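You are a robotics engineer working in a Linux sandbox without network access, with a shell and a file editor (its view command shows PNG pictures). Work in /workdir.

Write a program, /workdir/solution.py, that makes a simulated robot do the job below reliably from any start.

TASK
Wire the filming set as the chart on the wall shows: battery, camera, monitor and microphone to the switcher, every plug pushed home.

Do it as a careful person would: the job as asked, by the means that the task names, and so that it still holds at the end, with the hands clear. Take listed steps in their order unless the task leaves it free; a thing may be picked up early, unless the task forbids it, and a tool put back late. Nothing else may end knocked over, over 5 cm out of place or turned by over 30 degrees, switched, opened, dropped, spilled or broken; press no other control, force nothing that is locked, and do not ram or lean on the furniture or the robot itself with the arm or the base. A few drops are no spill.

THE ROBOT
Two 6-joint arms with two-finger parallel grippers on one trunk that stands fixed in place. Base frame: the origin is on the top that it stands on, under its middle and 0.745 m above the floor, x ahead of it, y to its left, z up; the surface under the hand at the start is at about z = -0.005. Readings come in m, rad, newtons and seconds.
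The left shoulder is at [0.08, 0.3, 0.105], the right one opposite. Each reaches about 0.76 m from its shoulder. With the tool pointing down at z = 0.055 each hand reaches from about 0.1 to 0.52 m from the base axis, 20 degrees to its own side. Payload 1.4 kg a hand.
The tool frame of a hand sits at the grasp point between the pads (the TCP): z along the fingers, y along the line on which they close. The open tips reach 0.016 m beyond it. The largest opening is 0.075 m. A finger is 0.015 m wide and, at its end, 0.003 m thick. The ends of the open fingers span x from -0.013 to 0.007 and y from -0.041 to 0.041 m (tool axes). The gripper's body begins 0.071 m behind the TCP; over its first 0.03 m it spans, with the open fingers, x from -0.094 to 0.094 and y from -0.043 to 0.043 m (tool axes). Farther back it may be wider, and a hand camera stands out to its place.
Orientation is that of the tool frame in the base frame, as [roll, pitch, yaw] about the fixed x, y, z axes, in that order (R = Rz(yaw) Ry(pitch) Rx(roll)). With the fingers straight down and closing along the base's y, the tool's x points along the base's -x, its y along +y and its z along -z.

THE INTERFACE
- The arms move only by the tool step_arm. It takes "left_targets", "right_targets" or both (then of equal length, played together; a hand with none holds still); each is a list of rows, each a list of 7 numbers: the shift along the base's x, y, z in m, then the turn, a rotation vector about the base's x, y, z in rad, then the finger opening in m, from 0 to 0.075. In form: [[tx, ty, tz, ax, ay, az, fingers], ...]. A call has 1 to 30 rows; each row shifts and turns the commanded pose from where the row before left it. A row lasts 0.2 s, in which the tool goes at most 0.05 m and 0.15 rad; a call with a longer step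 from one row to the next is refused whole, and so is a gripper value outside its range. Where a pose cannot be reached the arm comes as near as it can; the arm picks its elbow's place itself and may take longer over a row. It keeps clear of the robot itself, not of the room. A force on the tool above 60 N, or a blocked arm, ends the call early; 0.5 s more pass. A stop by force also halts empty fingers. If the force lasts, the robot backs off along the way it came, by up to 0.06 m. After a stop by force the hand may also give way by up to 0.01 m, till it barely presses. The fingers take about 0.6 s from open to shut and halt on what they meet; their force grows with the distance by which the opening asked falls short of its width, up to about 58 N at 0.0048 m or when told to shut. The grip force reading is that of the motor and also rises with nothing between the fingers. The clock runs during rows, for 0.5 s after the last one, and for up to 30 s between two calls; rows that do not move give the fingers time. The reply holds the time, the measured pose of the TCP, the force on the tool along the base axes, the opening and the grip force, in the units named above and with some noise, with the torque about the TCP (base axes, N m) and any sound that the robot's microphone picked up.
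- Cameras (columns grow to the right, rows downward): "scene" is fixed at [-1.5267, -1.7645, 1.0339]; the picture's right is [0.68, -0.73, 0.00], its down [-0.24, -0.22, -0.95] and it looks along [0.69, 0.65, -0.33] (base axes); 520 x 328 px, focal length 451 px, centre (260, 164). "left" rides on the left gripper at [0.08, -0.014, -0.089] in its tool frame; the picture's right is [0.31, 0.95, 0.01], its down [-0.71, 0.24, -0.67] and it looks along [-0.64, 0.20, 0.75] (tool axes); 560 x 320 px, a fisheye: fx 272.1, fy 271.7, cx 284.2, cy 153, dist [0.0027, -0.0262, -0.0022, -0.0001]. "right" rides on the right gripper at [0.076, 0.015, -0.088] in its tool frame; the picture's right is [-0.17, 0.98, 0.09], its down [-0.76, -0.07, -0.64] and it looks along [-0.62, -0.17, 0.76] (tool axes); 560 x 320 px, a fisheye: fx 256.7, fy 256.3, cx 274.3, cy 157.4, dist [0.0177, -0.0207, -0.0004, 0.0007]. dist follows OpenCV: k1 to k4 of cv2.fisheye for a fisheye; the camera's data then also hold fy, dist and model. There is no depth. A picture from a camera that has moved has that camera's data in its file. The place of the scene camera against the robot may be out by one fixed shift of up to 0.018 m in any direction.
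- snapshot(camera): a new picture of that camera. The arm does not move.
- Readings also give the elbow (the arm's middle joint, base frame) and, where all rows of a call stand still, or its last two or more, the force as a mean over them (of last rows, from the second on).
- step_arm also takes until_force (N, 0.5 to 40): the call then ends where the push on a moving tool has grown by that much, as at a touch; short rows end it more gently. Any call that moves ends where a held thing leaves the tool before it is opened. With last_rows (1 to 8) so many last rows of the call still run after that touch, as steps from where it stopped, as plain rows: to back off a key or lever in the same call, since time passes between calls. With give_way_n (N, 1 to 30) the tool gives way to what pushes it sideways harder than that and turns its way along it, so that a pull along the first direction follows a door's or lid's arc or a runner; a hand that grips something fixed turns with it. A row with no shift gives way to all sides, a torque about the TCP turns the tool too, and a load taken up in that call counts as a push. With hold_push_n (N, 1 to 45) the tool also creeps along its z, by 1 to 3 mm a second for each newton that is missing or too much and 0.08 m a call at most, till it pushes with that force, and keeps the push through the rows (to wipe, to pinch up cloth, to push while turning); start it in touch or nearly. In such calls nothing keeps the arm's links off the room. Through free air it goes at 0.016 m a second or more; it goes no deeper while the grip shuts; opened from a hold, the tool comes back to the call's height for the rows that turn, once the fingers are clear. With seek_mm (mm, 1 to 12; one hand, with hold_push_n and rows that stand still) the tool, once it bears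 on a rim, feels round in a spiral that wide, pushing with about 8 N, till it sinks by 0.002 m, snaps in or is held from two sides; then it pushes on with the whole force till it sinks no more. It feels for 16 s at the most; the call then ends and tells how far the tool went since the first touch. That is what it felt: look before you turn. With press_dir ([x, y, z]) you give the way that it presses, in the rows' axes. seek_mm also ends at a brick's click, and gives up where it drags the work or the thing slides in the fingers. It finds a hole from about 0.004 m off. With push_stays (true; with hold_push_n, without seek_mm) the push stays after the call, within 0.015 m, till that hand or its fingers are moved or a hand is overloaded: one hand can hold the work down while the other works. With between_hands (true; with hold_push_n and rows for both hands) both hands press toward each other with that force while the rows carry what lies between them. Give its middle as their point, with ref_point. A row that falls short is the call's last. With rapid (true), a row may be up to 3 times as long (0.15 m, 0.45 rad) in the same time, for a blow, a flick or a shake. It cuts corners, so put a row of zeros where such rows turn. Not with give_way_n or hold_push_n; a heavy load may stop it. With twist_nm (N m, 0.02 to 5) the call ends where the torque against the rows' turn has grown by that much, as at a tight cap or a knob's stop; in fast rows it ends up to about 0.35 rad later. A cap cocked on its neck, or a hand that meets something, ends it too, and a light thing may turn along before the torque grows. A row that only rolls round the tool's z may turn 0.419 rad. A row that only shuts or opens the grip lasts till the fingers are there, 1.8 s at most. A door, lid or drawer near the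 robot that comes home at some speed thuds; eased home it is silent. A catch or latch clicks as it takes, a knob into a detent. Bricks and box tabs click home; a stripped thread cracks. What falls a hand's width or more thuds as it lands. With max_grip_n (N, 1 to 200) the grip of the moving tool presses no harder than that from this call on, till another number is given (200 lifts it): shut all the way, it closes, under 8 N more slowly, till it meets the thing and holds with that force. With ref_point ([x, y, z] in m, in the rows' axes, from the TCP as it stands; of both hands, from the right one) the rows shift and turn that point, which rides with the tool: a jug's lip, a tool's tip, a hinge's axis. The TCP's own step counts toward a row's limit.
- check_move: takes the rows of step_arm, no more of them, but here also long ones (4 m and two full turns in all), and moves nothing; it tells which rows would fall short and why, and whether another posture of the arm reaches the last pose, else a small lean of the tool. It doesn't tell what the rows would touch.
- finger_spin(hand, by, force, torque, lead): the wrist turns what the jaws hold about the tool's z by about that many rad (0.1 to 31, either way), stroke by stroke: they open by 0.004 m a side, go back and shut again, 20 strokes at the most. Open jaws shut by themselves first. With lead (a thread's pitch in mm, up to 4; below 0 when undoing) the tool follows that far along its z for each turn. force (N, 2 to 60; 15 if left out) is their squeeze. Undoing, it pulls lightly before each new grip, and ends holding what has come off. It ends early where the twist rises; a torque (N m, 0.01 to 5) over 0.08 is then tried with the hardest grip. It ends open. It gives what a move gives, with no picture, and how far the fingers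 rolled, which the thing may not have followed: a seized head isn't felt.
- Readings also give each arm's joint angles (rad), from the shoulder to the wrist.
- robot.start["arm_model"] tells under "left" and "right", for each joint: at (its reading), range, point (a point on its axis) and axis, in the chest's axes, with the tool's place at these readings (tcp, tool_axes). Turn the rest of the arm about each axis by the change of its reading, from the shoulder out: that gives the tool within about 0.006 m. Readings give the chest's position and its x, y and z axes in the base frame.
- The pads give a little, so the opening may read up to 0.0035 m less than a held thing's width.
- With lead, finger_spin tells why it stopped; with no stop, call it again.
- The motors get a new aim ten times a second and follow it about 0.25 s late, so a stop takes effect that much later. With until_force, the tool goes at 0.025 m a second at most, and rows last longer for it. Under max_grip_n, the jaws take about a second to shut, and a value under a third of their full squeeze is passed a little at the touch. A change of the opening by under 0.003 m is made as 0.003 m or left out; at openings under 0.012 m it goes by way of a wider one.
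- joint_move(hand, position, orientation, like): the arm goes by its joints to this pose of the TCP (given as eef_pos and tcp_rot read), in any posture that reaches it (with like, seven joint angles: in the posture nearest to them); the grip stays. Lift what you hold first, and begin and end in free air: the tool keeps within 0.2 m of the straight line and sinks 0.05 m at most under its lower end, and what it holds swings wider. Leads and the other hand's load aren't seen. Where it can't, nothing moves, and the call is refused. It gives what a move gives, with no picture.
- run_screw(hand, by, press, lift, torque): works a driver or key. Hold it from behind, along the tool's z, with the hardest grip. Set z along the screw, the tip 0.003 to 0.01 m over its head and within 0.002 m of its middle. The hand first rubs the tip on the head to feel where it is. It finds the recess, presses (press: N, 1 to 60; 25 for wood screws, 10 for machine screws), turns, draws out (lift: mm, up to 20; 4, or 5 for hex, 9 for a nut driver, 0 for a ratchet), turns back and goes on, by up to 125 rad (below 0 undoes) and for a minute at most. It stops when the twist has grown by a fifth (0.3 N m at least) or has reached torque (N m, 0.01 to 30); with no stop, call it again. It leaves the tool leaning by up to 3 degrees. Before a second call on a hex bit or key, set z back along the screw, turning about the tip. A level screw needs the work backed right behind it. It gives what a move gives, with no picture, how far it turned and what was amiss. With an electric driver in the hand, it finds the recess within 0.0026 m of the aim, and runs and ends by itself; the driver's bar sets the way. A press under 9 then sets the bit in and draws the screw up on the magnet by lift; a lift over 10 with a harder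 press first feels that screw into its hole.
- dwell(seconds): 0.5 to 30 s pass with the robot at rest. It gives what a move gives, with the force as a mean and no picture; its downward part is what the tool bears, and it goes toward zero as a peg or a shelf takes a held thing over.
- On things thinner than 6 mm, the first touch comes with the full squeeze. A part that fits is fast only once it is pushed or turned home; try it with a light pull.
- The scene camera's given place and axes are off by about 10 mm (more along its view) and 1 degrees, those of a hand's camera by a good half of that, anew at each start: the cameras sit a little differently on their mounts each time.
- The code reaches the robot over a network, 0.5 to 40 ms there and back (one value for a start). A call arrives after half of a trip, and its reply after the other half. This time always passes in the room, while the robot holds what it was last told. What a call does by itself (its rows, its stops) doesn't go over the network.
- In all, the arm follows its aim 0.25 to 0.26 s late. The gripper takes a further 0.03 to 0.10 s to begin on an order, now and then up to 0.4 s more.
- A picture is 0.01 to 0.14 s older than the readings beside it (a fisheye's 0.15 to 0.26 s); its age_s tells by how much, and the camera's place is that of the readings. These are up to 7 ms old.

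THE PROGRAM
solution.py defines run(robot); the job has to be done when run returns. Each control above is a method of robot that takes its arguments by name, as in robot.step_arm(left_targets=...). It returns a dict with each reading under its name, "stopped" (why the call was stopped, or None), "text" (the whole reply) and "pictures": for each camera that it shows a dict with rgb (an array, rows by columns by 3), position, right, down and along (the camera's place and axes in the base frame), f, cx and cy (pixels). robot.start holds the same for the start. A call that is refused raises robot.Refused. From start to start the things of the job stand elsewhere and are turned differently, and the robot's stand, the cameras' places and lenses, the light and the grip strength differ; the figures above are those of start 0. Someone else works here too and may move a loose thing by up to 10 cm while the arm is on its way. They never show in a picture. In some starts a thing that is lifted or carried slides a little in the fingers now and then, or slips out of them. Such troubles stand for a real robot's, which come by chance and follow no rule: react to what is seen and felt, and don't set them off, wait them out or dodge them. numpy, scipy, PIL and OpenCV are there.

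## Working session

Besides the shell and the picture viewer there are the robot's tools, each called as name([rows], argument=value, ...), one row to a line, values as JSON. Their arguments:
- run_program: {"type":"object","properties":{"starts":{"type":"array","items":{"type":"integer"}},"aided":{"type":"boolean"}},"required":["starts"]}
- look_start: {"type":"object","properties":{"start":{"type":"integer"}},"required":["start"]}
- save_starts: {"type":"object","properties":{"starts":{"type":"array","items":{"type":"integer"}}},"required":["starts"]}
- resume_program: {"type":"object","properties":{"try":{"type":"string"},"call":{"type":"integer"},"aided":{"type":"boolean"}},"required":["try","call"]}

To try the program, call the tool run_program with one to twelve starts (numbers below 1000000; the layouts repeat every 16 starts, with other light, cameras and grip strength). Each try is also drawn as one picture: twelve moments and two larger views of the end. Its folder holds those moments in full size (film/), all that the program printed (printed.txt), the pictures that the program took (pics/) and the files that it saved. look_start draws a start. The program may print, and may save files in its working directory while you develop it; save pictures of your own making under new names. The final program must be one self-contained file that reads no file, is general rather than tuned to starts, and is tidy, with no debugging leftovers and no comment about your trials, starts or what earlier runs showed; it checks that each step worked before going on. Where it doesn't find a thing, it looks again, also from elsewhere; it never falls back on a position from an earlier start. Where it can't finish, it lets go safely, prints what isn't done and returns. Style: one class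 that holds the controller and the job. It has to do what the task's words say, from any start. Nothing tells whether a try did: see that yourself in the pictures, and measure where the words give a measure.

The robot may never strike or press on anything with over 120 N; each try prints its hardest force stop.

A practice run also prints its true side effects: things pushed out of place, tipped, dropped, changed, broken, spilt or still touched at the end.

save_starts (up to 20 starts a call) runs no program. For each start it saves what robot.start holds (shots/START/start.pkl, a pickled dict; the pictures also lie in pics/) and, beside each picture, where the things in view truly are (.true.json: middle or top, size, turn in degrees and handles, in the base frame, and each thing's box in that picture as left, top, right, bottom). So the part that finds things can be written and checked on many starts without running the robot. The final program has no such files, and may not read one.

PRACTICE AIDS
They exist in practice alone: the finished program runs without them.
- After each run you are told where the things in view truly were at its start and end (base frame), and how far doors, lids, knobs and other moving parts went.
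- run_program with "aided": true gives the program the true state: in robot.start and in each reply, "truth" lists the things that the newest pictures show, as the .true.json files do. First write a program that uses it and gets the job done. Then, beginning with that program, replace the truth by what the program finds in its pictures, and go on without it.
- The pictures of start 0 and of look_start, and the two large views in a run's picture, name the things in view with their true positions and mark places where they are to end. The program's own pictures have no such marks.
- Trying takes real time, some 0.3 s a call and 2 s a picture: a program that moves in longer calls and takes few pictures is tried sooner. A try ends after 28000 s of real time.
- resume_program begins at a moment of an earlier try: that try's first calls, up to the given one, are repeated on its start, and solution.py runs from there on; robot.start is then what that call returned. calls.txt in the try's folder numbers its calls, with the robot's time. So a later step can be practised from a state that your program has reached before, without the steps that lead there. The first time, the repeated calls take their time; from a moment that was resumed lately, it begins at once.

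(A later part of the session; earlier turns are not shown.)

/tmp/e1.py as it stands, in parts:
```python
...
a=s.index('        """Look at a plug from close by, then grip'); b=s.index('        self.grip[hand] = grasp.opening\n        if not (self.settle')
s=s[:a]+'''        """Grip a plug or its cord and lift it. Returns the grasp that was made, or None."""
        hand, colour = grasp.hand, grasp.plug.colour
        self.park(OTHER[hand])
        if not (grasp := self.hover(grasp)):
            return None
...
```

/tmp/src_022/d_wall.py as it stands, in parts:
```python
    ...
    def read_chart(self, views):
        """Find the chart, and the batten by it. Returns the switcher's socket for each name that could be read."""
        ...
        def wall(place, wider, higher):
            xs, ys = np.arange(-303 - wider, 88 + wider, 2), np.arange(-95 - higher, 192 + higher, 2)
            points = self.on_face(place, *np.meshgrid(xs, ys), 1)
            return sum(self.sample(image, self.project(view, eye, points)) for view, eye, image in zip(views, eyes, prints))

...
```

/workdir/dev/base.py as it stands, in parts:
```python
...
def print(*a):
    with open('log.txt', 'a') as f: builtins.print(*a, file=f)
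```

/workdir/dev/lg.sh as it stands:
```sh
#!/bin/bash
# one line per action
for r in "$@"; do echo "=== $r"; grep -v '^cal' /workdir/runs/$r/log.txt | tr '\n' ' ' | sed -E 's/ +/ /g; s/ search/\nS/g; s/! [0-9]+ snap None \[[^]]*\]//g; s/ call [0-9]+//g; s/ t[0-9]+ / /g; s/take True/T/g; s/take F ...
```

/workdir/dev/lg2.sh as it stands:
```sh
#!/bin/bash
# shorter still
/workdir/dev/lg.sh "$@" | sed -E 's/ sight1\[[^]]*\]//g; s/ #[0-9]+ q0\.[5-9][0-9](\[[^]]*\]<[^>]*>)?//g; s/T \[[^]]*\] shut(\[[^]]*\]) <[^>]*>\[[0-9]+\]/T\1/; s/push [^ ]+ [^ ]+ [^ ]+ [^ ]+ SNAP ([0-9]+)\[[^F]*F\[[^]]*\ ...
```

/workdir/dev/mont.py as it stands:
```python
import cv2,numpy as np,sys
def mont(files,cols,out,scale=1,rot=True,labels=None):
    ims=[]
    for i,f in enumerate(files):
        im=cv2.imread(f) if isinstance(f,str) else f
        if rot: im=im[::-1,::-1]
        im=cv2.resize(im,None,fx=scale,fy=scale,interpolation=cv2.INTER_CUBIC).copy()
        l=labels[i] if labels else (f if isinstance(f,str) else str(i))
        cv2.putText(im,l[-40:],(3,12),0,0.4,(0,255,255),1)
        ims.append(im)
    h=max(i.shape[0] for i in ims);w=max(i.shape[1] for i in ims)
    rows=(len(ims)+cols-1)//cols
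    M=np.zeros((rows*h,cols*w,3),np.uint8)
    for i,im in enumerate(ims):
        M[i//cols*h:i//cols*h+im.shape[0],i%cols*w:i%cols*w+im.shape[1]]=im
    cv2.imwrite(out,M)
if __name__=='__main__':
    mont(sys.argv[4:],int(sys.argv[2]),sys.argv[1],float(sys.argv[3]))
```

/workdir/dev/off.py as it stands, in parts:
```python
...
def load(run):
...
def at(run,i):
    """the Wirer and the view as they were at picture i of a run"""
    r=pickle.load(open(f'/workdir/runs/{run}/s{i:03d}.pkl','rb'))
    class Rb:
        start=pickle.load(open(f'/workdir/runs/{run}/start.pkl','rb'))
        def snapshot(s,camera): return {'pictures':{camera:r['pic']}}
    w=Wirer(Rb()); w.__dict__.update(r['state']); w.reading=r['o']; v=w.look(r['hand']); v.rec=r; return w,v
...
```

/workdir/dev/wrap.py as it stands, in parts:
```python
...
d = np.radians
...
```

```bash
cd /workdir && cat src/e_pick.py src/h_job.py
```

```text
    # ---------------------------------------------------------------- picking plugs up

    @staticmethod
    def mirrored(hand, x, y, z, yaw, tilt):
        return np.array([x, y * SIDE[hand], z]), attitude(np.radians(yaw * SIDE[hand]), np.radians(tilt))

    def parked(self, hand):
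        return length(self.pose(hand)[0] - self.mirrored(hand, *PARKED)[0]) < 0.03

    def park(self, hand):
        if not self.parked(hand):
            self.travel(hand, *self.mirrored(hand, *PARKED))

    def look_at(self, hand, toe, frame):
        """The view from a pose, or None where the hand doesn't get there."""
        self.park(OTHER[hand])
        self.grip[hand] = WIDE
        return self.look(hand) if self.travel(hand, toe, frame, still=2) else None

    def look_from(self, hand, pose):
        return self.look_at(hand, *self.mirrored(hand, *pose)) or self.look(hand)

    def search(self, colours, thorough):
        """Look over the table, from more and more places, for the loose plugs of these colours. Also returns the views."""
        found, plugs, views = {colour: [] for colour in colours}, {}, []
        wanted = {colour: self.loose_ends(colour) for colour in colours}
        first, second = sorted(SIDE, key=self.parked)
        for hand, pose in (*product([first], LOOKOUTS[:3]), *product([second], LOOKOUTS), *product([first], LOOKOUTS[3:])):
            views.append(self.look_from(hand, pose))
            self.astray -= self.watch(views[-1])
            for colour in colours:
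                found[colour] = self.distinct(found[colour] + self.find_plugs(views[-1], colour))
                for plug in found[colour]:
                    plug.cord = self.trace(views, colour, plug.place)
                # Glints on other things pass for white plugs, but have no cord.
                plugs[colour] = [plug for plug in found[colour]
                                 if plug.score > 0.65 and (colour != 'white' or len(plug.cord) > 7)][:wanted[colour]]
            clear = all(sum(plug.score > 0.85 for plug in plugs[colour]) == wanted[colour] for colour in colours)
            traced = all(sum(len(plug.cord) for plug in plugs[colour]) > 18 * wanted[colour] for colour in colours)
            if clear and not thorough and (traced or len(views) > 3):
                break
        return {colour: plugs[colour] or self.find_end(views, colour) for colour in colours}, views

    def clutter(self, views, colour, spots, opening):
        """How much of other leads lies where the fingers would close at these spots (x, y, yaw), from 0 to 1."""
        sweep = grid(np.linspace(-0.009, 0.012, 7), np.linspace(-1, 1, 17) * (opening / 2 + 0.004), [0.003, 0.008])
        points = np.c_[spots[:, :2], np.full(len(spots), self.table)][:, None] + sweep @ turn(-spots[:, 2:] * UP)
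        covered, seen = 0, 1.0
        for view in views:
            pixels, weights = self.project(view, self.eye(view), points), length(points - self.eye(view)[0]) ** -3
            covered = covered + weights * self.sample(self.other_leads(view, colour), pixels)
            seen = seen + weights * self.sample(view.bare, pixels).clip(0)
        return np.sort(covered / seen)[:, -8:].mean(1).clip(0, 1)

    def cord_gap(self, toes, frames, opening):
        """How far the wired cords stay from the fingers in these poses, and from between them."""
        x, y, z = np.moveaxis((self.loops - toes[..., None, :]) @ frames, -1, 0)
        return np.max([x, z, 0.6 * z - 0.8 * (x - FINGERTIP[3, 0]), np.abs(y) - opening / 2 - 0.002 + 0.18 * z], 0).min(-1, initial=1)

    def space(self, hand, toes, frames, opening):
        return np.minimum(self.room(hand, toes, frames, opening), self.cord_gap(toes, frames, opening))

    def ways_out(self, grasp):
        """The low steps, shortest first, after which a grasped plug can be lifted without hooking a wired cord."""
        colour, (x, y, yaw, behind) = grasp.plug.colour, grasp.spot
        tip = grasp.plug.place[:2] + ahead(grasp.plug.place[2])[:2] * (LEADS[colour].half[0] + LEADS[colour].tip) / 1000
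        stub = np.linspace([x, y, 0], [*tip, 0], 12)
        if behind > 0.125 or self.apart(stub, self.loops).min() > 0.012:
            return np.zeros((1, 3))
        steps = -np.multiply.outer(np.arange(0.01, 0.165, 0.01), ahead(yaw + np.array([0, 0.3, -0.3, 0.6, -0.6, 0.9, -0.9])))
        toes = grasp.toe + steps + 0.005 * UP
        good = np.minimum.accumulate(self.space(grasp.hand, toes, grasp.frame, grasp.width)) > 0.001
        if tether := self.tether(colour, behind):
            good &= length(toes - tether[0]) < max(tether[1], length(grasp.toe - tether[0]))
        return steps[good & (self.apart(stub + steps[:, :, None], self.loops).min(-1) > 0.018)]

    def width(self, colour):
        return 2 * LEADS[colour].half[1] * self.scale / 1000

    def grasps(self, views, plug, hand, ways, spots, margin=0.005):
        """The grasps that a hand can make in these ways (turn, tilt) at these spots on a plug or its cord; the best first."""
        found = []
        for spot in spots:
            yaws, tilts, on_cord = spot[2] + ways[:, 0], ways[:, 1], bool(spot[3])
            toes = np.r_[spot[:2], self.table] - 0.003 * ahead(spot[2]) + (GRIP_POINT[0] + 0.003) * ahead(yaws)
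            frames, width = attitude(yaws, tilts), 0.005 if on_cord else self.width(plug.colour)
            hovers = toes + 0.055 * UP - 0.03 * tilts[:, None] * ahead(yaws), attitude(yaws, 0.6 * tilts)
            for slack in (0.018, 0.009):
                opening = width + slack
                room = np.minimum(self.room(hand, toes, frames, opening), self.room(hand, *hovers, opening))
                if room.max() > margin:
                    clutter = np.maximum(self.clutter(views, plug.colour, np.c_[toes[:, :2], yaws], opening),
                                         np.clip(0.8 - 100 * self.cord_gap(toes, frames, opening), 0, 1.2))
                    costs = (20 * np.maximum(clutter - 0.25, 0) + 0.004 / np.maximum(room, 1e-4) + 0.004 / slack
                             + 0.05 * np.abs(np.sin(ways[:, 0])) / slack + on_cord + 10 * spot[3])
                    found += [Record(plug=plug, hand=hand, way=ways[i], toe=toes[i], frame=frames[i], opening=opening, width=width,
                                     hover=(hovers[0][i], hovers[1][i]), on_cord=on_cord, spot=spot, clutter=clutter[i], cost=costs[i])
                              for i in np.flatnonzero(room > margin)]
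        return sorted(found, key=lambda grasp: grasp.cost)

    def hover(self, grasp, views):
        """Look at a planned grasp from close by, and follow the lead if it has moved. Returns the grasp to make, or None."""
        hand, ways = grasp.hand, grasp.way + grid([0, -0.15, 0.15, -0.3, 0.3], [0])
        for attempt in range(3):
            self.grip[hand], plug = grasp.opening, grasp.plug
            if not self.travel(hand, *grasp.hover, still=2):
                return None
            view = self.look(hand)
            self.close_views = self.close_views[-2:] + [view]
            self.find_loops(views + [view])
            if grasp.on_cord:
                spots = self.find_spots(view, plug.colour, grasp.spot)
            else:
                plug = min(self.find_plugs(view, plug.colour), key=lambda other: length((other.place - grasp.spot)[:2]), default=None)
                spots = [plug.place] if plug and length((plug.place - grasp.spot)[:2]) < 0.12 else []
            if not len(spots) and not attempt:
                grasp.hover = grasp.hover[0] - 0.04 * self.eye(view)[1][:, 2], grasp.hover[1]
                continue
            options = [option for option in self.grasps([view], plug, hand, ways, spots, 0.001)
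                       if option.clutter < max(0.5, 1.5 * grasp.clutter)]
            if not options:
                return None
            planned, grasp = grasp, min(options, key=lambda option: option.cost + 20 * length(option.toe - grasp.toe))
            if length(grasp.toe - planned.toe) < 0.015 and length(turn_between(grasp.frame, planned.frame)) < 0.3:
                break
        return grasp

    def touch_down(self, hand, toe, frame):
        """Lower the fingers on to the table, and tell whether they got that far."""
        for force in (4, 7):
            if self.pose(hand)[0][2] > toe[2] + 0.004:
                self.shift(hand, toe - 0.012 * UP, frame, step=0.003, until_force=force)
        return self.pose(hand)[0][2] < toe[2] + 0.009

    def take(self, grasp, views):
        """Grip a plug or its cord and lift it. Returns the grasp that was made, or None."""
        hand, colour = grasp.hand, grasp.plug.colour
        self.park(OTHER[hand])
        if not (grasp := self.hover(grasp, views)):
            return None
        self.close_views = []
        toe, frame = self.pose(hand)
        sight, self.grip[hand] = grasp.toe - toe - frame @ self.eye_on_hand(hand)[0], grasp.opening
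        if not (self.settle(hand, grasp.toe + 0.018 * UP, grasp.frame, 0.001, 3) and self.touch_down(hand, grasp.toe, grasp.frame)):
            return self.let_go(hand)
        higher = min(self.pose(hand)[0][2] - self.table, 0.005)  # then the plug lies nearer along the line of sight
        self.shift(hand, grasp.toe + sight * higher / sight[2] + 0.0015 * UP * (not grasp.on_cord), grasp.frame, still=1)
        least, most = (0.0004, 0.016) if grasp.on_cord else (0.009, grasp.width + 0.0015 + 0.003 * grasp.plug.rolled)
        if not least < self.fingers(hand, 0) < most:
            return self.let_go(hand)
        toe, frame = self.pose(hand)
        self.held = Record(colour=colour, width=grasp.width, tilt=grasp.way[1], roll=0.0, seat=np.zeros(6),
                           tether=self.tether(colour, grasp.spot[3]))
        for step in self.ways_out(grasp)[:1]:
            if step.any() and self.shift(hand, toe + 0.005 * UP, frame) and self.shift(hand, toe + step + 0.007 * UP, frame):
                toe = toe + step
        self.shift(hand, toe + 0.06 * UP, frame)
        return grasp if self.holds(hand) else self.let_go(hand)

    def holds(self, hand):
        return self.grip[hand] == 0 and self.reading[hand + '_opening'] > 0.0004

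    def holds_square(self, hand, tolerance=0.0013):
        grip = LEADS[self.held.colour].grip * self.scale / 1000
        return self.holds(hand) and abs(self.reading[hand + '_opening'] - grip - 0.0003) < tolerance

    def let_go(self, hand, up=UP):
        """Open the fingers a little and lift them off what they held."""
        self.fingers(hand, min(WIDE, max(self.grip[hand], self.reading[hand + '_opening'] + 0.012)))
        toe, frame = self.pose(hand)
        self.shift(hand, toe + 0.03 * up - 0.02 * frame[:, 2], frame, step=0.012)

    def loose_ends(self, colour):
        return 2 - list(self.seated.values()).count(colour)

    def anchor(self, colour):
        """Where a lead is plugged in already: the socket and the yaw of its plug; or None."""
        return next(((self.socket(*socket), self.gear[socket[0]][3])
                     for socket, seated in self.seated.items() if seated == colour), None)

    def tether(self, colour, behind=0.0):
        """The ball within which a lead that is held so far behind its plug doesn't pull at its other end."""
        anchor = self.anchor(colour)
        return anchor and (anchor[0] - 0.06 * ahead(anchor[1]), CORD_REACH - behind)

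    def lay_down(self, hand, goals):
        """Take what the hand holds to the first of these goals that it can reach, so that its cord trails, and let it go."""
        for toe, frame, way in 2 * goals:
            run = np.clip((toe - self.pose(hand)[0]) @ way, 0, 0.06) * way
            free = self.space(hand, np.linspace(toe, toe + 0.015 * UP - run, 4), frame, self.held.width).min() > 0.005
            start = toe + 0.03 * UP - free * run
            start[2] += 0.025 * (self.apart(start, self.loops[self.loops[:, 2] > self.table + 0.015]) < 0.08)
            if not self.holds(hand) or self.travel(hand, start, frame, 0.03, self.held.tether):
                break
        else:
            toe, frame = self.pose(hand)
            toes = np.r_[toe[:2], self.table] - np.outer([0, 0.03, 0.06], ahead(self.batten[3]))
            toe = toes[np.argmax(np.minimum(self.room(hand, toes, frame, 0.04), 0.02))]
        if self.holds(hand):
            if not self.shift(hand, toe + 0.012 * UP, frame, until_force=8):
                toe = np.r_[self.pose(hand)[0][:2], toe[2]]
            self.shift(hand, toe + 0.003 * UP, frame)
        self.let_go(hand)

    def resting_places(self, views, plug, socket, taut):
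        """Where a plug could lie (x, y, yaw) to be picked up for a socket, and what each costs."""
        x, y, twist = grid(np.arange(0.17, 0.43, 0.03), np.arange(-0.46, 0.461, 0.02), [-0.5, 0, 0.5]).T
        points, anchor = np.c_[x, y, np.full(len(x), self.table)], self.anchor(plug.colour)
        # A cord that is pushed together keeps its kinks, so every place leaves it as far drawn out.
        if anchor:
            pull = points - anchor[0] + 0.12 * ahead(anchor[1])
            stake = self.tether(plug.colour)[0][:2]
            spans, now = length(points[:, :2] - stake), min(length(plug.place[:2] - stake) + taut, CORD_REACH + 0.015 * taut)
            costs = np.where(spans < CORD_REACH, np.maximum(40 * (now - 0.025 - spans), 10 * (spans - now)).clip(0), np.inf)
        else:
            tail = plug.cord[:15][-1, :2] if len(plug.cord) else plug.place[:2]
            pull = points - np.r_[tail, self.table]
            shortening = min(length(plug.place[:2] - plug.far_end), 0.4) - 0.025 - length(points[:, :2] - plug.far_end)
            costs = np.maximum(15 * (0.2 - length(pull)), 40 * shortening).clip(0) + 2 * length(points[:, :2] - plug.place[:2])
        places = np.c_[x, y, bearing(pull) + twist]
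        good = ((costs < 5) & (plug.side * np.sin(places[:, 2] - twist) > 0.25)
                & (np.abs((points - self.batten[:3]) @ ahead(self.batten[3] + np.pi / 2)) < BATTEN_HALF - 0.02))
        places, points, twist, costs, room = places[good], points[good], twist[good], costs[good], np.zeros(good.sum())
        if not good.any():
            return places, costs
        for hand, _, tilt in self.hands_for(socket, plug.colour):
            room = np.maximum(room, np.min([self.room(hand, points, attitude(places[:, 2] + stray, tilt), 0.04)
                                            for stray in (-0.35, 0.35, -twist)], 0))
        costs += np.where(room > 0.01, 0.03 / np.maximum(room, 0.01), np.inf) + np.abs(twist) + 1
        costs += 4 * self.clutter(views, plug.colour, places, 0.06)
        costs += 80 * np.maximum(0.055 - self.apart(points - 0.02 * ahead(places[:, 2]), self.loops), 0)
        costs -= np.max([self.sample(view.bare, self.project(view, self.eye(view), points)) for view in views], 0)
        return places[np.isfinite(costs)], costs[np.isfinite(costs)]

    def coils(self, grasp, toes, yaws):
        """Whether the wrist would wind a loop into the cord by taking a grasp to these places and yaws of the plug."""
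< truncated lines 237-263 >
... drags = pulls * np.maximum(1 - behind / length(pulls), 0)[:, None]
        wanted = max(off, 0.1) if off > 0.03 else min(off, -0.09)
        costs = np.where(good, np.abs(drags - [wanted, 0]) @ [20, 3], np.inf) + max(0, 4 - 40 * abs(off)) - 8 * behind
        costs += 60 * np.maximum(0.05 - self.apart(grasp.plug.place[:2] + drags, self.loops), 0)
        best = np.argmin(costs)
        return costs[best], [(toes[best], grasp.frame, steps[best] / length(steps[best]))] * int(good[best])
    # ---------------------------------------------------------------- the job

    def plug_shows(self, view, socket):
        """Whether a view shows the seated plug where its socket is thought to be."""
        self.paint(view)
        eye, way = self.eye(view), ahead(self.gear[socket[0]][3])
        line = self.socket(*socket) - np.outer([0.006, 0.012, 0.018, 0.024], way)
        flank = np.cross(line[0] - eye[0], way)
        lines = line + np.outer([-0.017, 0.017, -0.003, 0, 0.003], flank / length(flank))[:, None]
        tones = self.sample(view.tones[self.seated[socket]], self.project(view, eye, lines)).min(1)
        return tones[2:].max() > tones[:2].max() + 0.4

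    def watch(self, view):
        """Bring the places of the gear up to date from a view. Returns the names of the pieces that showed."""
        readings = {name: reading for name, place in self.gear.items() if (reading := self.track(view, name, place))}
        for name, (_, place) in readings.items():
            self.gear[name] = np.r_[place[:2], self.table + SOCKET_HEIGHT * self.scale, place[3]]
        return {*readings, *(name for name, _ in self.seated if all(self.plug_shows(view, socket) for socket in self.plugged(name)))}

    def look_for(self, names):
        """Look along the row, on their usual side first, till these pieces of gear are found. Returns the views."""
        views, row, names, self.astray = [], self.gear['switcher'], set(names), self.astray - set(names)
        for unusual, hand, (aside, yaw) in product((False, True), SIDE, SIDE_LOOKS[::-1 if 'switcher' in names else 1]):
            toe = row[:3] + heading(row[3]) @ [-0.15, SIDE[hand] * aside, 0.11]
            if (any((GEAR[name].side == -SIDE[hand]) == unusual for name in names)
                    and (view := self.look_at(hand, toe, attitude(row[3] + SIDE[hand] * np.radians(yaw), 0.5)))):
                views.append(view)
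                names -= set(filter(self.plugged, self.watch(view)))
                names -= set(names and self.discover([view], sorted(names)))
        return views

    def survey(self):
        """Find the gear, and calibrate the arms and their cameras on it. Returns the views; none without the switcher."""
        for hand in SIDE:
            self.grip[hand] = WIDE
            self.shift(hand, self.pose(hand)[0] + [-0.01, 0, 0.06], attitude(0.0, 0.25))
            self.shift(hand, *self.mirrored(hand, *SURVEY[0]), step=0.04)
        views = [self.look_from(hand, pose) for hand in SIDE for pose in SURVEY]
        self.toes = [(views[i * len(SURVEY)], self.find_toes(hand, views)) for i, hand in enumerate(SIDE)]
        self.discover(views, list(GEAR))
        for hand, pose in product(SIDE, LOOKOUTS):
            if 'switcher' not in self.gear:
                views.append(self.look_from(hand, pose))
                self.discover(views[-1:], ['switcher'])
        if 'switcher' not in self.gear:
            return []
        self.calibrate(views)
        for name in GEAR:
            views += self.look_for({name} - set(self.gear))
        for hand, side in SIDE.items():
            near = sorted(self.gear, key=lambda name: -side * self.gear[name][1])
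            for index, yaw, tilt, roll, up in CLOSE_UPS:
                place = self.gear[near[min(index, len(near) - 1)]]
                yaw = place[3] + side * np.radians(yaw)
                frame = attitude(yaw, np.radians(tilt), side * np.radians(roll))
                toes = place[:3] + up * UP - np.array([[0.07], [0.1], [0.13]]) * ahead(yaw)
                toes = toes[self.room(hand, toes, frame, WIDE) > 0.02]
                if len(toes) and (view := self.look_at(hand, toes[0], frame)):
                    views.append(view)
        self.calibrate(views)
        return views

    def find_links(self, views):
        """The pairs of sockets that the chart joins, looking at it from more places while a line can't be read."""
        chart = self.read_chart(views)
        for hand in SIDE:
            if len(set(chart.values())) < len(CHART_NAMES):
                views = views + [self.look_from(hand, pose) for pose in CHART_LOOKS]
                chart |= self.read_chart(views)
        return [((name, GEAR[name].sockets[0][2]), ('switcher', label)) for name, label in chart.items() if name in self.gear]

    def open_links(self, links):
        """For each lead that isn't wired yet, the links that it may make."""
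        found = {}
        for colour, lead in LEADS.items():
            for link in links:
                ends = {self.seated.get(socket) for socket in link}
                if (ends == {colour, None} or ends == {None} and colour not in self.seated.values()
                        and GEAR[link[0][0]].sockets[0][1] == lead.kind):
                    found.setdefault(colour, []).append(link)
        return found

    def moves(self, views, plug, socket):
        """What could be done with a loose plug: grasps that lead to its socket, to a better place, or out into the open."""
        moves, ways = [], grid([0, np.pi], [0.05, 0.55])
        rests, places = self.resting_places(views, plug, socket, plug.rolled), [plug.place] * plug.seen
        for hand, roll, tilt in self.hands_for(socket, plug.colour):
            for grasp in self.grasps(views, plug, hand, grid([0, -0.15, 0.15], [tilt]), places)[:1]:
                grasp.kind, grasp.goals, grasp.way, grasp.roll = 'plug', [], grasp.way * [0, 1], roll
                grasp.cost += 4 * self.coils(grasp, self.socket(*socket), self.gear[socket[0]][3]) + 3 * plug.rolled
                moves.append(grasp)
        for hand in SIDE:
            grasps = self.grasps(views, plug, hand, ways, [*places, *plug.cord[1::2]])
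            for grasp in {(*grasp.way, np.ceil(grasp.spot[3] / 0.1)): grasp for grasp in grasps[::-1]}.values():
                for kind, (cost, goals) in (('lay', self.destination(grasp, *rests)), ('haul', self.haul(grasp))):
                    moves += [Record(**vars(grasp) | dict(kind=kind, goals=goals, cost=grasp.cost + cost + 1.5))] * len(goals)
        # A cord that seems to reach its socket too soon has been followed wrongly where it crosses itself.
        if (tether := self.tether(plug.colour)) and self.apart(tether[0], plug.cord[:18]) < 0.05:
            for move in moves:
                move.cost += 8 * move.on_cord
        return moves

    def choices(self, views, plugs, link):
        """The moves for a lead's loose plugs, each with its socket and what it costs."""
        sockets, choices = sorted(link, key=lambda socket: self.socket(*socket)[1]), []
        lefts = [plug.place[1] + 0.15 * np.sin(plug.place[2]) for plug in plugs]
        for plug, other, left in zip(plugs, plugs[::-1], lefts):
            plug.far_end = np.vstack([plug.place, plug.cord])[-1, :2] if other is plug else other.place[:2]
            # The left end goes to the left socket, so that the stiff cord is never doubled back.
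            end = int(left > (plug.far_end[1] if other is plug else np.mean(lefts)))
            end = 1 - end if sockets[end] in self.seated else end
            socket, plug.side = sockets[end], 2 * end - 1
            cost = 2 * length(self.socket(*socket)[:2] - plug.place[:2]) + 2 * (not self.backed(socket[0]))
            cost += 5 * (socket != link[0] and link[0] not in self.seated)
            folding = 25 * max(0.3 - length(self.socket(*socket)[:2] - plug.far_end), 0) * (other is not plug)
            for move in self.moves(views, plug, socket):
                ways_out = self.ways_out(move)
                move.cost += cost + folding * (move.kind == 'plug') + (15 * length(ways_out[0]) if len(ways_out) else 7)
                move.socket = socket
                choices.append(move)
        handy = any(choice.kind != 'haul' and choice.cost < 10 for choice in choices)
        for choice in choices:
            choice.cost += 6 * (handy and choice.kind == 'haul')
        return choices

    def drawback(self, views, plugs, colour, link):
        """What it costs to begin on a link with this lead while the others still lie about."""
        others = [plug for other in plugs if other != colour for plug in plugs[other]]
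        if self.anchor(colour) or not others or not plugs[colour]:
            return 0
        middle = np.mean([plug.place[:2] for plug in plugs[colour]], 0)
        # Leads on top and near the gear go first, before others are dragged along or looped over them.
        cost = 13 * any(self.buried(views, plug, others) for plug in plugs[colour])
        cost += 100 * (min((self.batten[:2] - middle) @ ahead(self.batten[3])[:2], 0.42) - DEPTH)
        cost += 80 * np.clip(0.05 - self.apart(np.array([plug.place for plug in others]), self.usual_loop(link)), 0, 0.025).sum()
        if twins := [plug.place[1] for plug in others if LEADS[plug.colour].kind == LEADS[colour].kind]:
            cost += 20 * max(0, (np.mean(twins) - middle[1]) * np.sign((self.socket(*link[0]) - self.socket(*link[1]))[1]))
        return cost

    def carry_out(self, choice, views):
        """Pick a plug up and take it to its socket or its new place."""
        hand, plug, grasp = choice.hand, choice.plug, self.take(choice, views)
        if not grasp or not choice.goals and self.plug_in(hand, choice.socket, choice.roll):
            return
        goals = choice.goals + [(grasp.toe, grasp.frame, ahead(grasp.spot[2]))]
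        if LEADS[plug.colour].kind == 'video' and 0.01 < self.reading[hand + '_opening'] < 0.018 * self.scale:
            # A flat plug that is held on edge is drawn out and rolled on to its face, one way and next time the other.
            self.roll, rests = -self.roll, self.resting_places(views, plug, choice.socket, taut=True)
            goals = sum((self.destination(choice, *rests, roll)[1] for roll in (self.roll, -self.roll, 0)), []) + goals
        self.lay_down(hand, goals)

    def check_seats(self):
        """After a plug was heard to pop out, try the seated ones till it is found; the other end of the last lead first."""
        for socket in sorted(self.seated, key=lambda socket: self.seated[socket] != self.held.colour):
            if self.pops > 0:
                self.astray.add(socket[0])
                self.pops -= self.press_home(socket)
        self.pops = 0

    def set_gear(self, views):
        """Put one piece of gear that doesn't stand square at the batten right. Tells whether there was one."""
        for name in GEAR:
            if name not in self.gear or self.tried[name] >= 3:
                continue
            place, sockets = self.gear[name], self.plugged(name)
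            amiss = self.run_out(place) > 0.04 if sockets else not self.backed(name)
            if name not in HANDLES and not sockets and self.run_out(place) > 0.03:
                self.shove(name)
            elif name not in HANDLES and sockets and amiss:
                self.press_home(min(sockets, key=lambda socket: length(self.socket(*socket) - place[:3])))
            elif name in HANDLES and amiss and (stands := self.stands(name, views)):
                self.straighten(stands[0])
            else:
                continue
            self.tried[name] += 1
            self.astray.add(name)
            return True
        return False

    def take_stock(self, leads, thorough):
        """Find the loose plugs, the wired cords, and gear that has been moved or that its cord may have dragged."""
        self.look_for(self.astray)
        self.astray, places = set(filter(self.plugged, self.gear)), dict(self.gear)
        plugs, views = self.search(leads, thorough)
        views += self.look_for(self.astray)[:2] + self.close_views
        if any(length((self.gear[name] - place) * [1, 1, 0, 0.1]) > 0.02 for name, place in places.items()):
            plugs, views = self.search(leads, thorough)
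        self.find_loops(views)
        return plugs, views

    def advance(self, leads, thorough):
        """Look round and do the most promising thing for these leads. Tells whether there was any."""
        (plugs, views), choices = self.take_stock(leads, thorough), []
        while self.set_gear(views):
            views = self.close_views = []
            plugs, views = self.take_stock(leads, thorough)
        for colour, link in ((colour, link) for colour in leads for link in leads[colour]):
            drawback = self.drawback(views, plugs, colour, link)
            for choice in self.choices(views, plugs[colour], link):
                key = len(self.seated), colour, choice.socket, choice.kind, choice.on_cord, choice.hand
                choice.keys = key[:4], key
                choice.cost += drawback + 1.25 * sum(self.tried[key] for key in choice.keys)
                choices.append(choice)
        if choices:
            choice = min(choices, key=lambda choice: choice.cost)
            self.tried.update(choice.keys)
            self.carry_out(choice, views)
            if choice.socket in self.stuck:
                self.press_home(choice.socket)
        self.check_seats()
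        return bool(choices)

    def wire(self, links):
        """Work on till all links are made or nothing helps, finishing a lead before beginning the next."""
        fruitless, most, at_a_loss = 0, 0, False
        while (leads := self.open_links(links)) and fruitless < 20:
            begun = {colour: leads[colour] for colour in leads if self.anchor(colour)}
            at_a_loss = not self.advance(begun if begun and fruitless < 10 else leads, at_a_loss or fruitless % 4 == 3)
            fruitless = 0 if len(self.seated) > most else fruitless + 1 + 2 * at_a_loss
            most = max(most, len(self.seated))
        for socket in list(self.stuck):
            self.press_home(socket)

    def run(self):
        links = []
        try:
            if views := self.survey():
                links = self.find_links(views)
                self.wire(links)
        except self.robot.Refused as refusal:
            print('The robot refused a call:', refusal)
        for hand in SIDE:
            if self.held and self.holds(hand):
                self.lay_down(hand, [])
            self.park(hand)
        wired = [link[0][0] for link in links if all(socket in self.seated and socket not in self.stuck for socket in link)]
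        for name in CHART_NAMES:
            if name not in wired:
                print(f'Not done: the {name} is not wired to the switcher.')
```

```bash
cd /workdir && dev/lg2.sh 040_start77 | cut -c1-220 | tail -40
```

```text
=== 040_start77

S #32 DO STAND battery [-133 407]<-31> [-155 337]<-0> shut[11.8] ~ battery [522 318 -40] [501 283 -9] LF bat1
S #37 DO STAND microphone [-136 -347]<-59> [-141 -381]<-1> shut[40.0] ~ microphone [377 -451 -68] [360 -444 -2] LF mic2
S #41 left blue [349 284] <49> <0 43> camera c13.2 T[20.1] SNAP14 SEATED
S #46 b[337 -188]<-76>0.97 left blue [337 -188] <-76> <0 37> IN 2 c1.1 T[20.1] SNAP12 SEATED
S #53 left white [349 204] <83> <0 3> lay [290 360]<67> c18.0 T[12.7] CL0.35 -
S #58 left red [192 -209] <-95> <0 32> cord6 lay [271 -263]<-72> c27.9 T[2.5] CL0.27 -
S #61 right red [286 -313] <-70> <0 37> monitor c17.7 T[20.1] SNAP12 SEATED
S #66 r[227 103]<80>0.99 LF cam2 left red [225 63] <88> <-180 3> cord4 lay [180 21]<104> c4.3 T[2.5] -
S #71 r[178 56]<92>1.02 right red [178 56] <92> <0 37> OUT c0.8 T[20.1] SNAP10 SEATED
S #78 w[262 -68]<-76>1.03 w[298 373]<78>0.99 left white [298 373] <78> <0 43> battery c0.6 T[13.0] SNAP12 SEATED
S #82 w[258 -32]<-70>0.98 ~ battery [501 283 -9] [531 279 -10] LF cam2 left white [258 -32] <-70> <0 37> 12 V c1.0 T[12.7] BACK30 SNAP10 SEATED END seated 6 calls 418 pics 87 t 740 real 1123 
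```

```bash
cd /workdir && head -30 runs/040_start77/printed.txt | cut -c1-250; cat src/d_wall.py
```

```text
Not done: the microphone is not wired to the switcher.

    # ---------------------------------------------------------------- reading the chart

    def lettering(self, texts, left, top, right, bottom):
        """The fine detail of dark texts within these bounds (mm), at 2 mm to a pixel."""
        sheet = np.zeros(((bottom - top) * DOTS // 4, (right - left) * DOTS // 4), np.float32)
        for text, x, y, size in texts:
            self.draw_text(sheet, text, (x - left) / 4, (y - top) / 4, size / 4, -100)
        return self.detail(cv2.GaussianBlur(cv2.resize(sheet, None, fx=2 / DOTS, fy=2 / DOTS, interpolation=cv2.INTER_AREA), (0, 0), 0.8))

    def read_chart(self, views):
        """Find the chart, and the batten by it. Returns the switcher's socket for each name that could be read."""
        eyes, switcher = [self.eye(view) for view in views], self.gear['switcher']
        gear = [self.lattice(np.array(box), 5, 0.004) for box in self.blocks(self.gear)]
        prints = [self.detail(view.grey) * (~self.finger_cover(view, margin=0.004) & ~self.cover(view, eye, gear))
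                  for view, eye in zip(views, eyes)]

        def wall(place, wider, higher):
            xs, ys = np.arange(-303 - wider, 88 + wider, 2), np.arange(-95 - higher, 192 + higher, 2)
            points = self.on_face(place, *np.meshgrid(xs, ys), 1)
            return sum(self.sample(image, self.project(view, eye, points)) for view, eye, image in zip(views, eyes, prints))

        def match(place, back, yaw, wider, higher):
            place = place + np.r_[back * ahead(place[3]), yaw]
            _, score, _, (i, j) = cv2.minMaxLoc(cv2.matchTemplate(wall(place, wider, higher), model, cv2.TM_CCORR))
            return score, *self.on_face(place, 2 * i - wider, 2 * j - higher, 1), place[3]

        place, model = np.r_[self.on_face(switcher, 80, -220), switcher[3]], self.lettering(CHART_HEADINGS + CHART_LABELS, *CHART)
        place = np.array(max(match(place, *trial, 160, 40) for trial in grid(np.arange(0.22, 0.43, 0.02), [-0.12, 0, 0.12]))[1:])
        for step in 0.8 ** np.arange(9):
            place = np.array(max(match(place, *trial, 10, 10) for trial in step * grid([-0.012, 0, 0.012], [-0.06, 0, 0.06]))[1:])
            column, names, chart = wall(place, 0, 0)[:, :88], [], {}
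            for name, size in CHART_NAMES.items():
                word = self.lettering([(name.upper(), 0, 0, size)], -72, -12, 72, 12)
                scores = cv2.matchTemplate(column, word, cv2.TM_CCOEFF_NORMED)
                rows = sorted((scores[int(y / 2) + 39:int(y / 2) + 46].max(), label, y) for label, _, y, _ in CHART_LABELS)
                if rows[-1][0] > max(0.5, rows[-2][0] + 0.08):
                    chart[name] = rows[-1][1]
                    names.append((name.upper(), -217, rows[-1][2], size))
            model = self.lettering(CHART_HEADINGS + CHART_LABELS + names, *CHART)
        self.batten = np.r_[place[:3] + heading(place[3]) @ BATTEN, place[3]]
        return chart
```

```bash
cd /workdir && sed -n 232,268p src/e_pick.py
```

```text
        costs -= np.max([self.sample(view.bare, self.project(view, self.eye(view), points)) for view in views], 0)
        return places[np.isfinite(costs)], costs[np.isfinite(costs)]

    def coils(self, grasp, toes, yaws):
        """Whether the wrist would wind a loop into the cord by taking a grasp to these places and yaws of the plug."""
        bearings = [bearing(toe - self.foot(grasp.hand, None)) - grasp.way[0] for toe in (grasp.toe, toes)]
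        turned = nearest(yaws, bearings[1]) - nearest(grasp.spot[2], bearings[0])
        lie = grasp.plug.side * np.pi / 2
        return np.abs(nearest(grasp.spot[2], lie) + turned - lie) > np.pi

    def destination(self, grasp, places, costs, roll=0.0):
        """The best of these resting places for a grasp: its cost, and a list of no or one goal for the hand."""
        if len(places) and grasp.plug.seen and grasp.spot[3] < 0.105:
            ways = ahead(places[:, 2])
            toes = np.c_[places[:, :2], np.full(len(places), self.table + 0.012 * abs(roll))] - grasp.spot[3] * ways
            frames = turn(roll * ways) @ attitude(places[:, 2] + grasp.way[0], grasp.way[1])
            good = (self.space(grasp.hand, toes, frames, 0.04) > 0.01) & ~self.coils(grasp, toes, places[:, 2])
            best = np.argmin(np.where(good, costs, np.inf))
            if good[best]:
                return costs[best], [(toes[best], frames[best], ways[best])]
        return np.inf, []

    def haul(self, grasp):
        """A goal for a grasp that drags its plug towards the open lane or out from under other cords; as for destination."""
        steps = np.multiply.outer([0.06, 0.1, 0.15, 0.2], ahead(np.arange(16) * np.pi / 8)).reshape(-1, 3)
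        toes, off, behind = grasp.toe + steps, LANE - grasp.plug.place[0], grasp.spot[3]
        pulls = grasp.spot[:2] + steps[:, :2] - grasp.plug.place[:2]
        good = (self.space(grasp.hand, toes, grasp.frame, 0.04) > 0.012) & (length(pulls) > length(pulls - steps[:, :2]) + 0.025)
        if tether := self.tether(grasp.plug.colour, behind + 0.025):
            span = grasp.toe - 0.025 * ahead(grasp.spot[2]) - tether[0]  # the stiff cord leaves the fingers straight
            good &= length(span + steps) < max(tether[1] * grasp.plug.seen, length(span))
        drags = pulls * np.maximum(1 - behind / length(pulls), 0)[:, None]
        wanted = max(off, 0.1) if off > 0.03 else min(off, -0.09)
        costs = np.where(good, np.abs(drags - [wanted, 0]) @ [20, 3], np.inf) + max(0, 4 - 40 * abs(off)) - 8 * behind
        costs += 60 * np.maximum(0.05 - self.apart(grasp.plug.place[:2] + drags, self.loops), 0)
        best = np.argmin(costs)
        return costs[best], [(toes[best], grasp.frame, steps[best] / length(steps[best]))] * int(good[best])
```

```bash
cd /workdir; ls runs/040_start77; cat dev/lg2.sh; head -20 runs/040_start77/log.txt 2>/dev/null | cut -c1-260; cat dev/off.py
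```

```text
calls.txt
film
film.png
log.txt
moves.pkl
pics
printed.txt
push.txt
s000.pkl
s001.pkl
s002.pkl
s003.pkl
s004.pkl
s005.pkl
s006.pkl
s007.pkl
s008.pkl
s009.pkl
s010.pkl
s011.pkl
s012.pkl
s013.pkl
s014.pkl
s015.pkl
s016.pkl
s017.pkl
s018.pkl
s019.pkl
s020.pkl
s021.pkl
s022.pkl
s023.pkl
s024.pkl
s025.pkl
s026.pkl
s027.pkl
s028.pkl
s029.pkl
s030.pkl
s031.pkl
s032.pkl
s033.pkl
s034.pkl
s035.pkl
s036.pkl
s037.pkl
s038.pkl
s039.pkl
s040.pkl
s041.pkl
s042.pkl
s043.pkl
s044.pkl
s045.pkl
s046.pkl
s047.pkl
s048.pkl
s049.pkl
s050.pkl
s051.pkl
s052.pkl
s053.pkl
s054.pkl
s055.pkl
s056.pkl
s057.pkl
s058.pkl
s059.pkl
s060.pkl
s061.pkl
s062.pkl
s063.pkl
s064.pkl
s065.pkl
s066.pkl
s067.pkl
s068.pkl
s069.pkl
s070.pkl
s071.pkl
s072.pkl
s073.pkl
s074.pkl
s075.pkl
s076.pkl
s077.pkl
s078.pkl
s079.pkl
s080.pkl
s081.pkl
s082.pkl
s083.pkl
s084.pkl
s085.pkl
s086.pkl
solution.py
start.pkl
#!/bin/bash
# shorter still
/workdir/dev/lg.sh "$@" | sed -E 's/ sight1\[[^]]*\]//g; s/ #[0-9]+ q0\.[5-9][0-9](\[[^]]*\]<[^>]*>)?//g; s/T \[[^]]*\] shut(\[[^]]*\]) <[^>]*>\[[0-9]+\]/T\1/; s/push [^ ]+ [^ ]+ [^ ]+ [^ ]+ SNAP ([0-9]+)\[[^F]*F\[[^]]*\]/SNAP\1/; s/\.\. //; s/ +/ /g; s/; the commanded pose is now the( measured)?//g'
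cal k 1.056 table -11.3 mic[353 -389]<-66> mon[367 -267]<-8> swi[403 -32]<-7> cam[436 169]<-9> bat[467 357]<-40>
cal k 1.052 table -9.4 mic[352 -388]<-67> mon[367 -267]<-8> swi[403 -32]<-8> cam[435 169]<-10> bat[470 358]<-40>
 search #32 w[246 -236]<-103>1.01 w[349 201]<86>0.97 r[239 178]<83>0.99 r[183 -267]<-96>0.98 b[326 -152]<-104>1.02 b[348 282]<52>0.91
DO STAND battery [-133 407]<-31> [-155 337]<-0>  shut[11.8]
      ~ battery [522 318 -40] [501 283 -9]
   LF bat1
 search #37 w[348 201]<83>1.02 w[247 -237]<-104>1.01 r[237 175]<90>1.00 r[183 -268]<-93>0.98 b[345 284]<54>1.01 b[326 -154]<-114>1.00
DO STAND microphone [-136 -347]<-59> [-141 -381]<-1>  shut[40.0]
      ~ microphone [377 -451 -68] [360 -444 -2]
   LF mic2
 search #41 w[246 -237]<-104>1.02 w[349 201]<85>0.97 r[183 -267]<-92>0.98 r[237 176]<100>0.98 b[326 -152]<-104>1.01 b[349 284]<49>0.91
DO call 122 #41 t271 left blue [349 284] <49> way <0 43>  ('camera', 'VIDEO') cost 13.2
  take True [0.6 1.7 2.6] shut[20.1] <0 43>[39]
    ! 152 snap None ['push', 'push', 'press', 'press']
    #42 q0.65 sight1[0.0 -0.5 1.3] #43 q0.64[4.7 0.4 0.0]<-0 -1> push [-5.4 0.5 0.7]<-1 2> SNAP 14[20.3 1.5 2.6][9.0 -0.8 0.3]<1 -1>F[-10 -0 -2]
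  ==> SEATED
 search #46 b[337 -188]<-76>0.97
DO call 159 #46 t329 left blue [337 -188] <-76> way <0 37>  ('switcher', 'IN 2') cost 1.1
  take True [0.0 1.2 -0.8] shut[20.1] <0 37>[39]
    ! 188 snap None ['push', 'push', 'press', 'press']
import sys,glob,pickle,time
exec(''.join(open(f).read() for f in sorted(glob.glob('/workdir/src/[a-y]_*.py'))))
np.set_printoptions(precision=2,suppress=True,linewidth=200); d=np.radians
def load(run):
    L=[pickle.load(open(f,'rb')) for f in sorted(glob.glob(f'/workdir/runs/{run}/s[0-9]*.pkl'))]; n=int(run.split('start')[1])
    import os
    class Rb:
        start=pickle.load(open(f'/workdir/runs/{run}/start.pkl' if os.path.exists(f'/workdir/runs/{run}/start.pkl') else f'/workdir/shots/{n}/start.pkl','rb'))
        def snapshot(s,camera): return {'pictures':{camera:s.pic}}
    w=Wirer(Rb()); V=[]; w.true={}
    for r in L:
        w.robot.pic=r['pic']; w.reading=r['o']; v=w.look(r['hand']); v.rec=r; v.tag=r['tag']; V.append(v)
        for t in r['truth'] or []:
            if t['name'] in GEAR and t['name'] not in w.true:
                a=d(t['yaw']+90); k=max(t['size'])/{'switcher':.254,'battery':.148,'camera':.146,'monitor':.194,'microphone':.21}[t['name']]; w.tk=k if t['name']=='switcher' else getattr(w,'tk',k); w.tz=t['foot_top_z'][0]
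                c=np.array(t['centre'])-ahead(a)*t['size'][1]/2; w.true[t['name']]=np.r_[c[:2],w.tz+.041*k,a]
    return w,V

def at(run,i):
    """the Wirer and the view as they were at picture i of a run"""
    r=pickle.load(open(f'/workdir/runs/{run}/s{i:03d}.pkl','rb'))
    class Rb:
        start=pickle.load(open(f'/workdir/runs/{run}/start.pkl','rb'))
        def snapshot(s,camera): return {'pictures':{camera:r['pic']}}
    w=Wirer(Rb()); w.__dict__.update(r['state']); w.reading=r['o']; v=w.look(r['hand']); v.rec=r; return w,v
def moves(run,a,b):
    w,_=at(run,len(glob.glob(f'/workdir/runs/{run}/s[0-9]*.pkl'))-1); M=pickle.load(open(f'/workdir/runs/{run}/moves.pkl','rb'))
    for k,o in M:
        if a<=o['t']<=b:
            h='left' if 'left_targets' in k else 'right'; w.reading=o; p,R=w.pose(h); q=w.joints(h)
            print('%.0f'%o['t'],h[0],len(k[h+'_targets']),np.round(p*1e3,1),np.round(np.degrees(q)),'cl %.0f'%(1e3*w.clearance(h,q,o[h+'_opening'])),np.round(o[h+'_wrist_force']),'op %.1f'%(o[h+'_opening']*1e3),str(o['stopped'] or '')[:60])
def survey_views(run,n=24,last=24):
    w,_=at(run,last); V=[at(run,i)[1] for i in range(n)]; return w,V
```

```bash
cd /workdir && grep -n -i "chart\|link" runs/040_start77/log.txt | head; sed -n 1,60p dev/wrap.py | cut -c1-220; cat dev/show.py
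```

```text
import pickle, builtins, time, traceback, copy
np.set_printoptions(precision=1, suppress=True, linewidth=220)
def log(*a):
    with open('log.txt', 'a') as f: builtins.print(*a, file=f)
d = np.radians
def mm(v): return '[' + ' '.join('%.1f' % (x * 1e3) for x in np.ravel(v)) + ']'
def cm(v): return '[' + ' '.join('%.0f' % (x * 1e3) for x in np.ravel(v)) + ']'
def dg(v): return '<' + ' '.join('%.0f' % ((np.degrees(x) + 180) % 360 - 180) for x in np.ravel(v)) + '>'
class Proxy:
    def __init__(s, r):
        s.r = r; s.start = {k: v for k, v in r.start.items() if k != 'truth'}; s.Refused = r.Refused; s.truth = []; s.calls = 0; s.moves = []; s.last = {}
        st = dict(s.start); st['pictures'] = {h: {k: v for k, v in p.items() if k != 'rgb'} for h, p in st['pictures'].items()}; pickle.dump(st, open('start.pkl', 'wb'))
    def snapshot(s, **k):
        o = s.r.snapshot(**k); s.calls += 1; s.truth = o.get('truth') or []; s.pic = dict(o['pictures'][k['camera']]); s.pic['rgb'] = np.array(s.pic['rgb'])
        for t in s.truth:
            if t['name'] in GEAR:
                p = np.r_[np.array(t['centre'])[:2] * 1e3, (t['yaw'] + 270) % 360 - 180]; q = s.last.setdefault(t['name'], p)
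                if np.abs(p - q).max() > 8: log('      ~', t['name'], cm(q / 1e3), cm(p / 1e3)); s.last[t['name']] = p
        return o
    def step_arm(s, **k):
        o = s.r.step_arm(**k); s.calls += 1; s.truth = o.get('truth') or s.truth
        s.moves.append((k, {a: v for a, v in o.items() if a not in ('pictures', 'truth', 'text')}))
        if o.get('heard') or (o['stopped'] and 'until_force' not in k): log('    !', s.calls, o.get('heard'), str(o['stopped'])[:90], [f.name for f in traceback.extract_stack() if f.name not in ('drive', 'follow', 'step_
        return o
class Dev(Wirer):
    n = 0; target = None
    def look(self, h):
        v = super().look(h); v.n = self.n; tag = traceback.extract_stack()[-2].name
        pickle.dump(dict(tag=tag, hand=h, pic=self.robot.pic, truth=self.robot.truth, call=self.robot.calls, o={k: x for k, x in self.reading.items() if k not in ('pictures', 'truth')},
                         state={k: getattr(self, k) for k in ('error', 'gear', 'table', 'scale', 'seated', 'held', 'grip', 'target', 'batten', 'stuck')}), open(f's{self.n:03d}.pkl', 'wb')); self.n += 1
        return v
    def tgear(self, name):
        for t in self.robot.truth:
            if t['name'] == name:
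                a = d(t['yaw'] + 90); k = max(t['size']) / {'switcher': .254, 'battery': .148, 'camera': .146, 'monitor': .194, 'microphone': .21}[name]
                return np.r_[(np.array(t['centre']) - ahead(a) * t['size'][1] / 2)[:2], t['foot_top_z'][0] + 0.0407 * k, a], k
    def tplug(self, col, near):
        T = [t for t in self.robot.truth if t['name'] == col + ' plug']
        if T:
            t = min(T, key=lambda t: length(np.array(t['centre'])[:2] - near[:2])); return np.array(t['centre']), d(t['yaw'] + 90), d(t['tilt'] - 90), t['size'][2]
    def rel(self, h):
        g, p = self.tgear(self.target[0]), self.tplug(self.held.colour, self.pose(h)[0])
        if not (g and p): return ''
        u = next(s[0] for s in GEAR[self.target[0]].sockets if s[2] == self.target[1]); S = g[0][:3] + ahead(g[0][3] - np.pi / 2) * u * g[1] / 1e3
        return mm((p[0] + heading(p[1], p[2])[:, 0] * p[3] / 2 - S) @ heading(g[0][3])) + dg([p[1] - g[0][3], p[2]])
    def travel(self, h, toe, frame, *a, **k):
        p = self.pose(h)[0]; r = super().travel(h, toe, frame, *a, **k)
        if not r: log('    NO TRAVEL #%d' % self.n, h, cm(p), cm(toe), dg(self.posture(h, np.asarray(toe, float), frame)), 'at', cm(self.pose(h)[0]), traceback.extract_stack()[-2].name)
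        return r
    def settle(self, h, toe, frame, *a):
        r = super().settle(h, toe, frame, *a)
        if not r: log('    NO SETTLE #%d' % self.n, h, cm(toe), cm(self.pose(h)[0] - toe), traceback.extract_stack()[-2].name)
        return r
    def calibrate(self, V):
        r = super().calibrate(V); log('cal k %.3f table %.1f' % (self.scale, self.table * 1e3), ' '.join(n[:3] + cm(g[:2]) + dg(g[3]) for n, g in self.gear.items()))
    def search(self, *a, **k):
        P = super().search(*a, **k); log(' search #%d' % self.n, ' '.join('%s%s%s%.2f' % (p.colour[0], cm(p.place[:2]), dg(p.place[2]) + 'R' * int(p.rolled), p.score) for p in sum(P[0].values(), []))); return P
    def straighten(self, s):
import sys,pickle,numpy as np; sys.path.insert(0,'/workdir/dev')
from mont import mont
import glob
run=sys.argv[1]; idx=list(eval(sys.argv[2])); sc=float(sys.argv[3]); cols=int(sys.argv[4]); crop=eval(sys.argv[5]) if len(sys.argv)>5 else (0,320,0,560)
L=[pickle.load(open(f'/workdir/runs/{run}/s{i:03d}.pkl','rb')) for i in idx]
mont([(255*(r['pic']['rgb'][crop[0]:crop[1],crop[2]:crop[3],::-1]/255.)**0.75).astype(np.uint8) for r in L],cols,'/workdir/view/a.png',sc,labels=[f"{i} {r['hand'][0]} {r['tag']}" for i,r in zip(idx,L)])
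```

```bash
cd /workdir && cat > dev/t60.py <<'E'
exec(open('/workdir/dev/off.py').read())
run=sys.argv[1]
R=[pickle.load(open(f'/workdir/runs/{run}/s{i:03d}.pkl','rb')) for i in range(34)]
print([(i,r['hand'][0],r['tag'],r['state']['batten'] is not None) for i,r in enumerate(R) if i>18])
n=next(i for i,r in enumerate(R) if r['state']['batten'] is not None)
w,_=at(run,n); V=[at(run,i)[1] for i in range(n+6)]
src=open('/workdir/src/d_wall.py').read().replace("                if rows[-1][0] >","                if step<0.17: print(name,[(round(float(a),2),b) for a,b,c in rows[-2:]]); cv2.imwrite('/workdir/view/w%d.png'%len(views),cv2.resize(np.clip(128+wall(place,20,20)*60/wall(place,20,20).std()*.6,0,255),None,fx=3,fy=3))\n                if rows[-1][0] >")
ns={}; exec('class X(Wirer):\n'+src,globals(),ns); w.__class__=ns['X']
for k in (n,n+3,n+6): print(k,w.read_chart(V[:k]),w.batten)
cv2.imwrite('/workdir/view/a.png',np.hstack([cv2.imread('/workdir/view/w%d.png'%k) for k in (n,n+6)]))
E
OMP_NUM_THREADS=1 python dev/t60.py 040_start77
```

```text
[(19, 'r', 'look_at', False), (20, 'r', 'look_at', False), (21, 'r', 'look_at', False), (22, 'r', 'look_at', False), (23, 'r', 'look_at', False), (24, 'l', 'look_at', True), (25, 'l', 'look_at', True), (26, 'l', 'look_at', True), (27, 'r', 'look_at', True), (28, 'r', 'look_at', True), (29, 'r', 'look_at', True), (30, 'r', 'look_at', True), (31, 'r', 'look_at', True), (32, 'l', 'look_at', True), (33, 'l', 'look_at', True)]
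battery [(0.44, 'PHONES'), (0.64, '12 V')]
camera [(0.52, 'PHONES'), (0.75, 'IN 2')]
monitor [(0.57, 'PHONES'), (0.8, 'OUT')]
microphone [(0.76, 'PHONES'), (0.83, 'MIC')]
24 {'battery': '12 V', 'camera': 'IN 2', 'monitor': 'OUT'} [ 0.54 -0.06  0.25 -0.15]
battery [(0.44, 'PHONES'), (0.64, '12 V')]
camera [(0.53, 'PHONES'), (0.72, 'IN 2')]
monitor [(0.56, 'PHONES'), (0.78, 'OUT')]
microphone [(0.76, 'PHONES'), (0.82, 'MIC')]
27 {'battery': '12 V', 'camera': 'IN 2', 'monitor': 'OUT'} [ 0.54 -0.06  0.25 -0.16]
battery [(0.45, 'PHONES'), (0.66, '12 V')]
camera [(0.52, 'PHONES'), (0.7, 'IN 2')]
monitor [(0.58, 'PHONES'), (0.76, 'OUT')]
microphone [(0.79, 'PHONES'), (0.83, 'MIC')]
30 {'battery': '12 V', 'camera': 'IN 2', 'monitor': 'OUT'} [ 0.54 -0.06  0.25 -0.16][ WARN:0@10.724] global loadsave.cpp:1063 imwrite_ Unsupported depth image for selected encoder is fallbacked to CV_8U.
```

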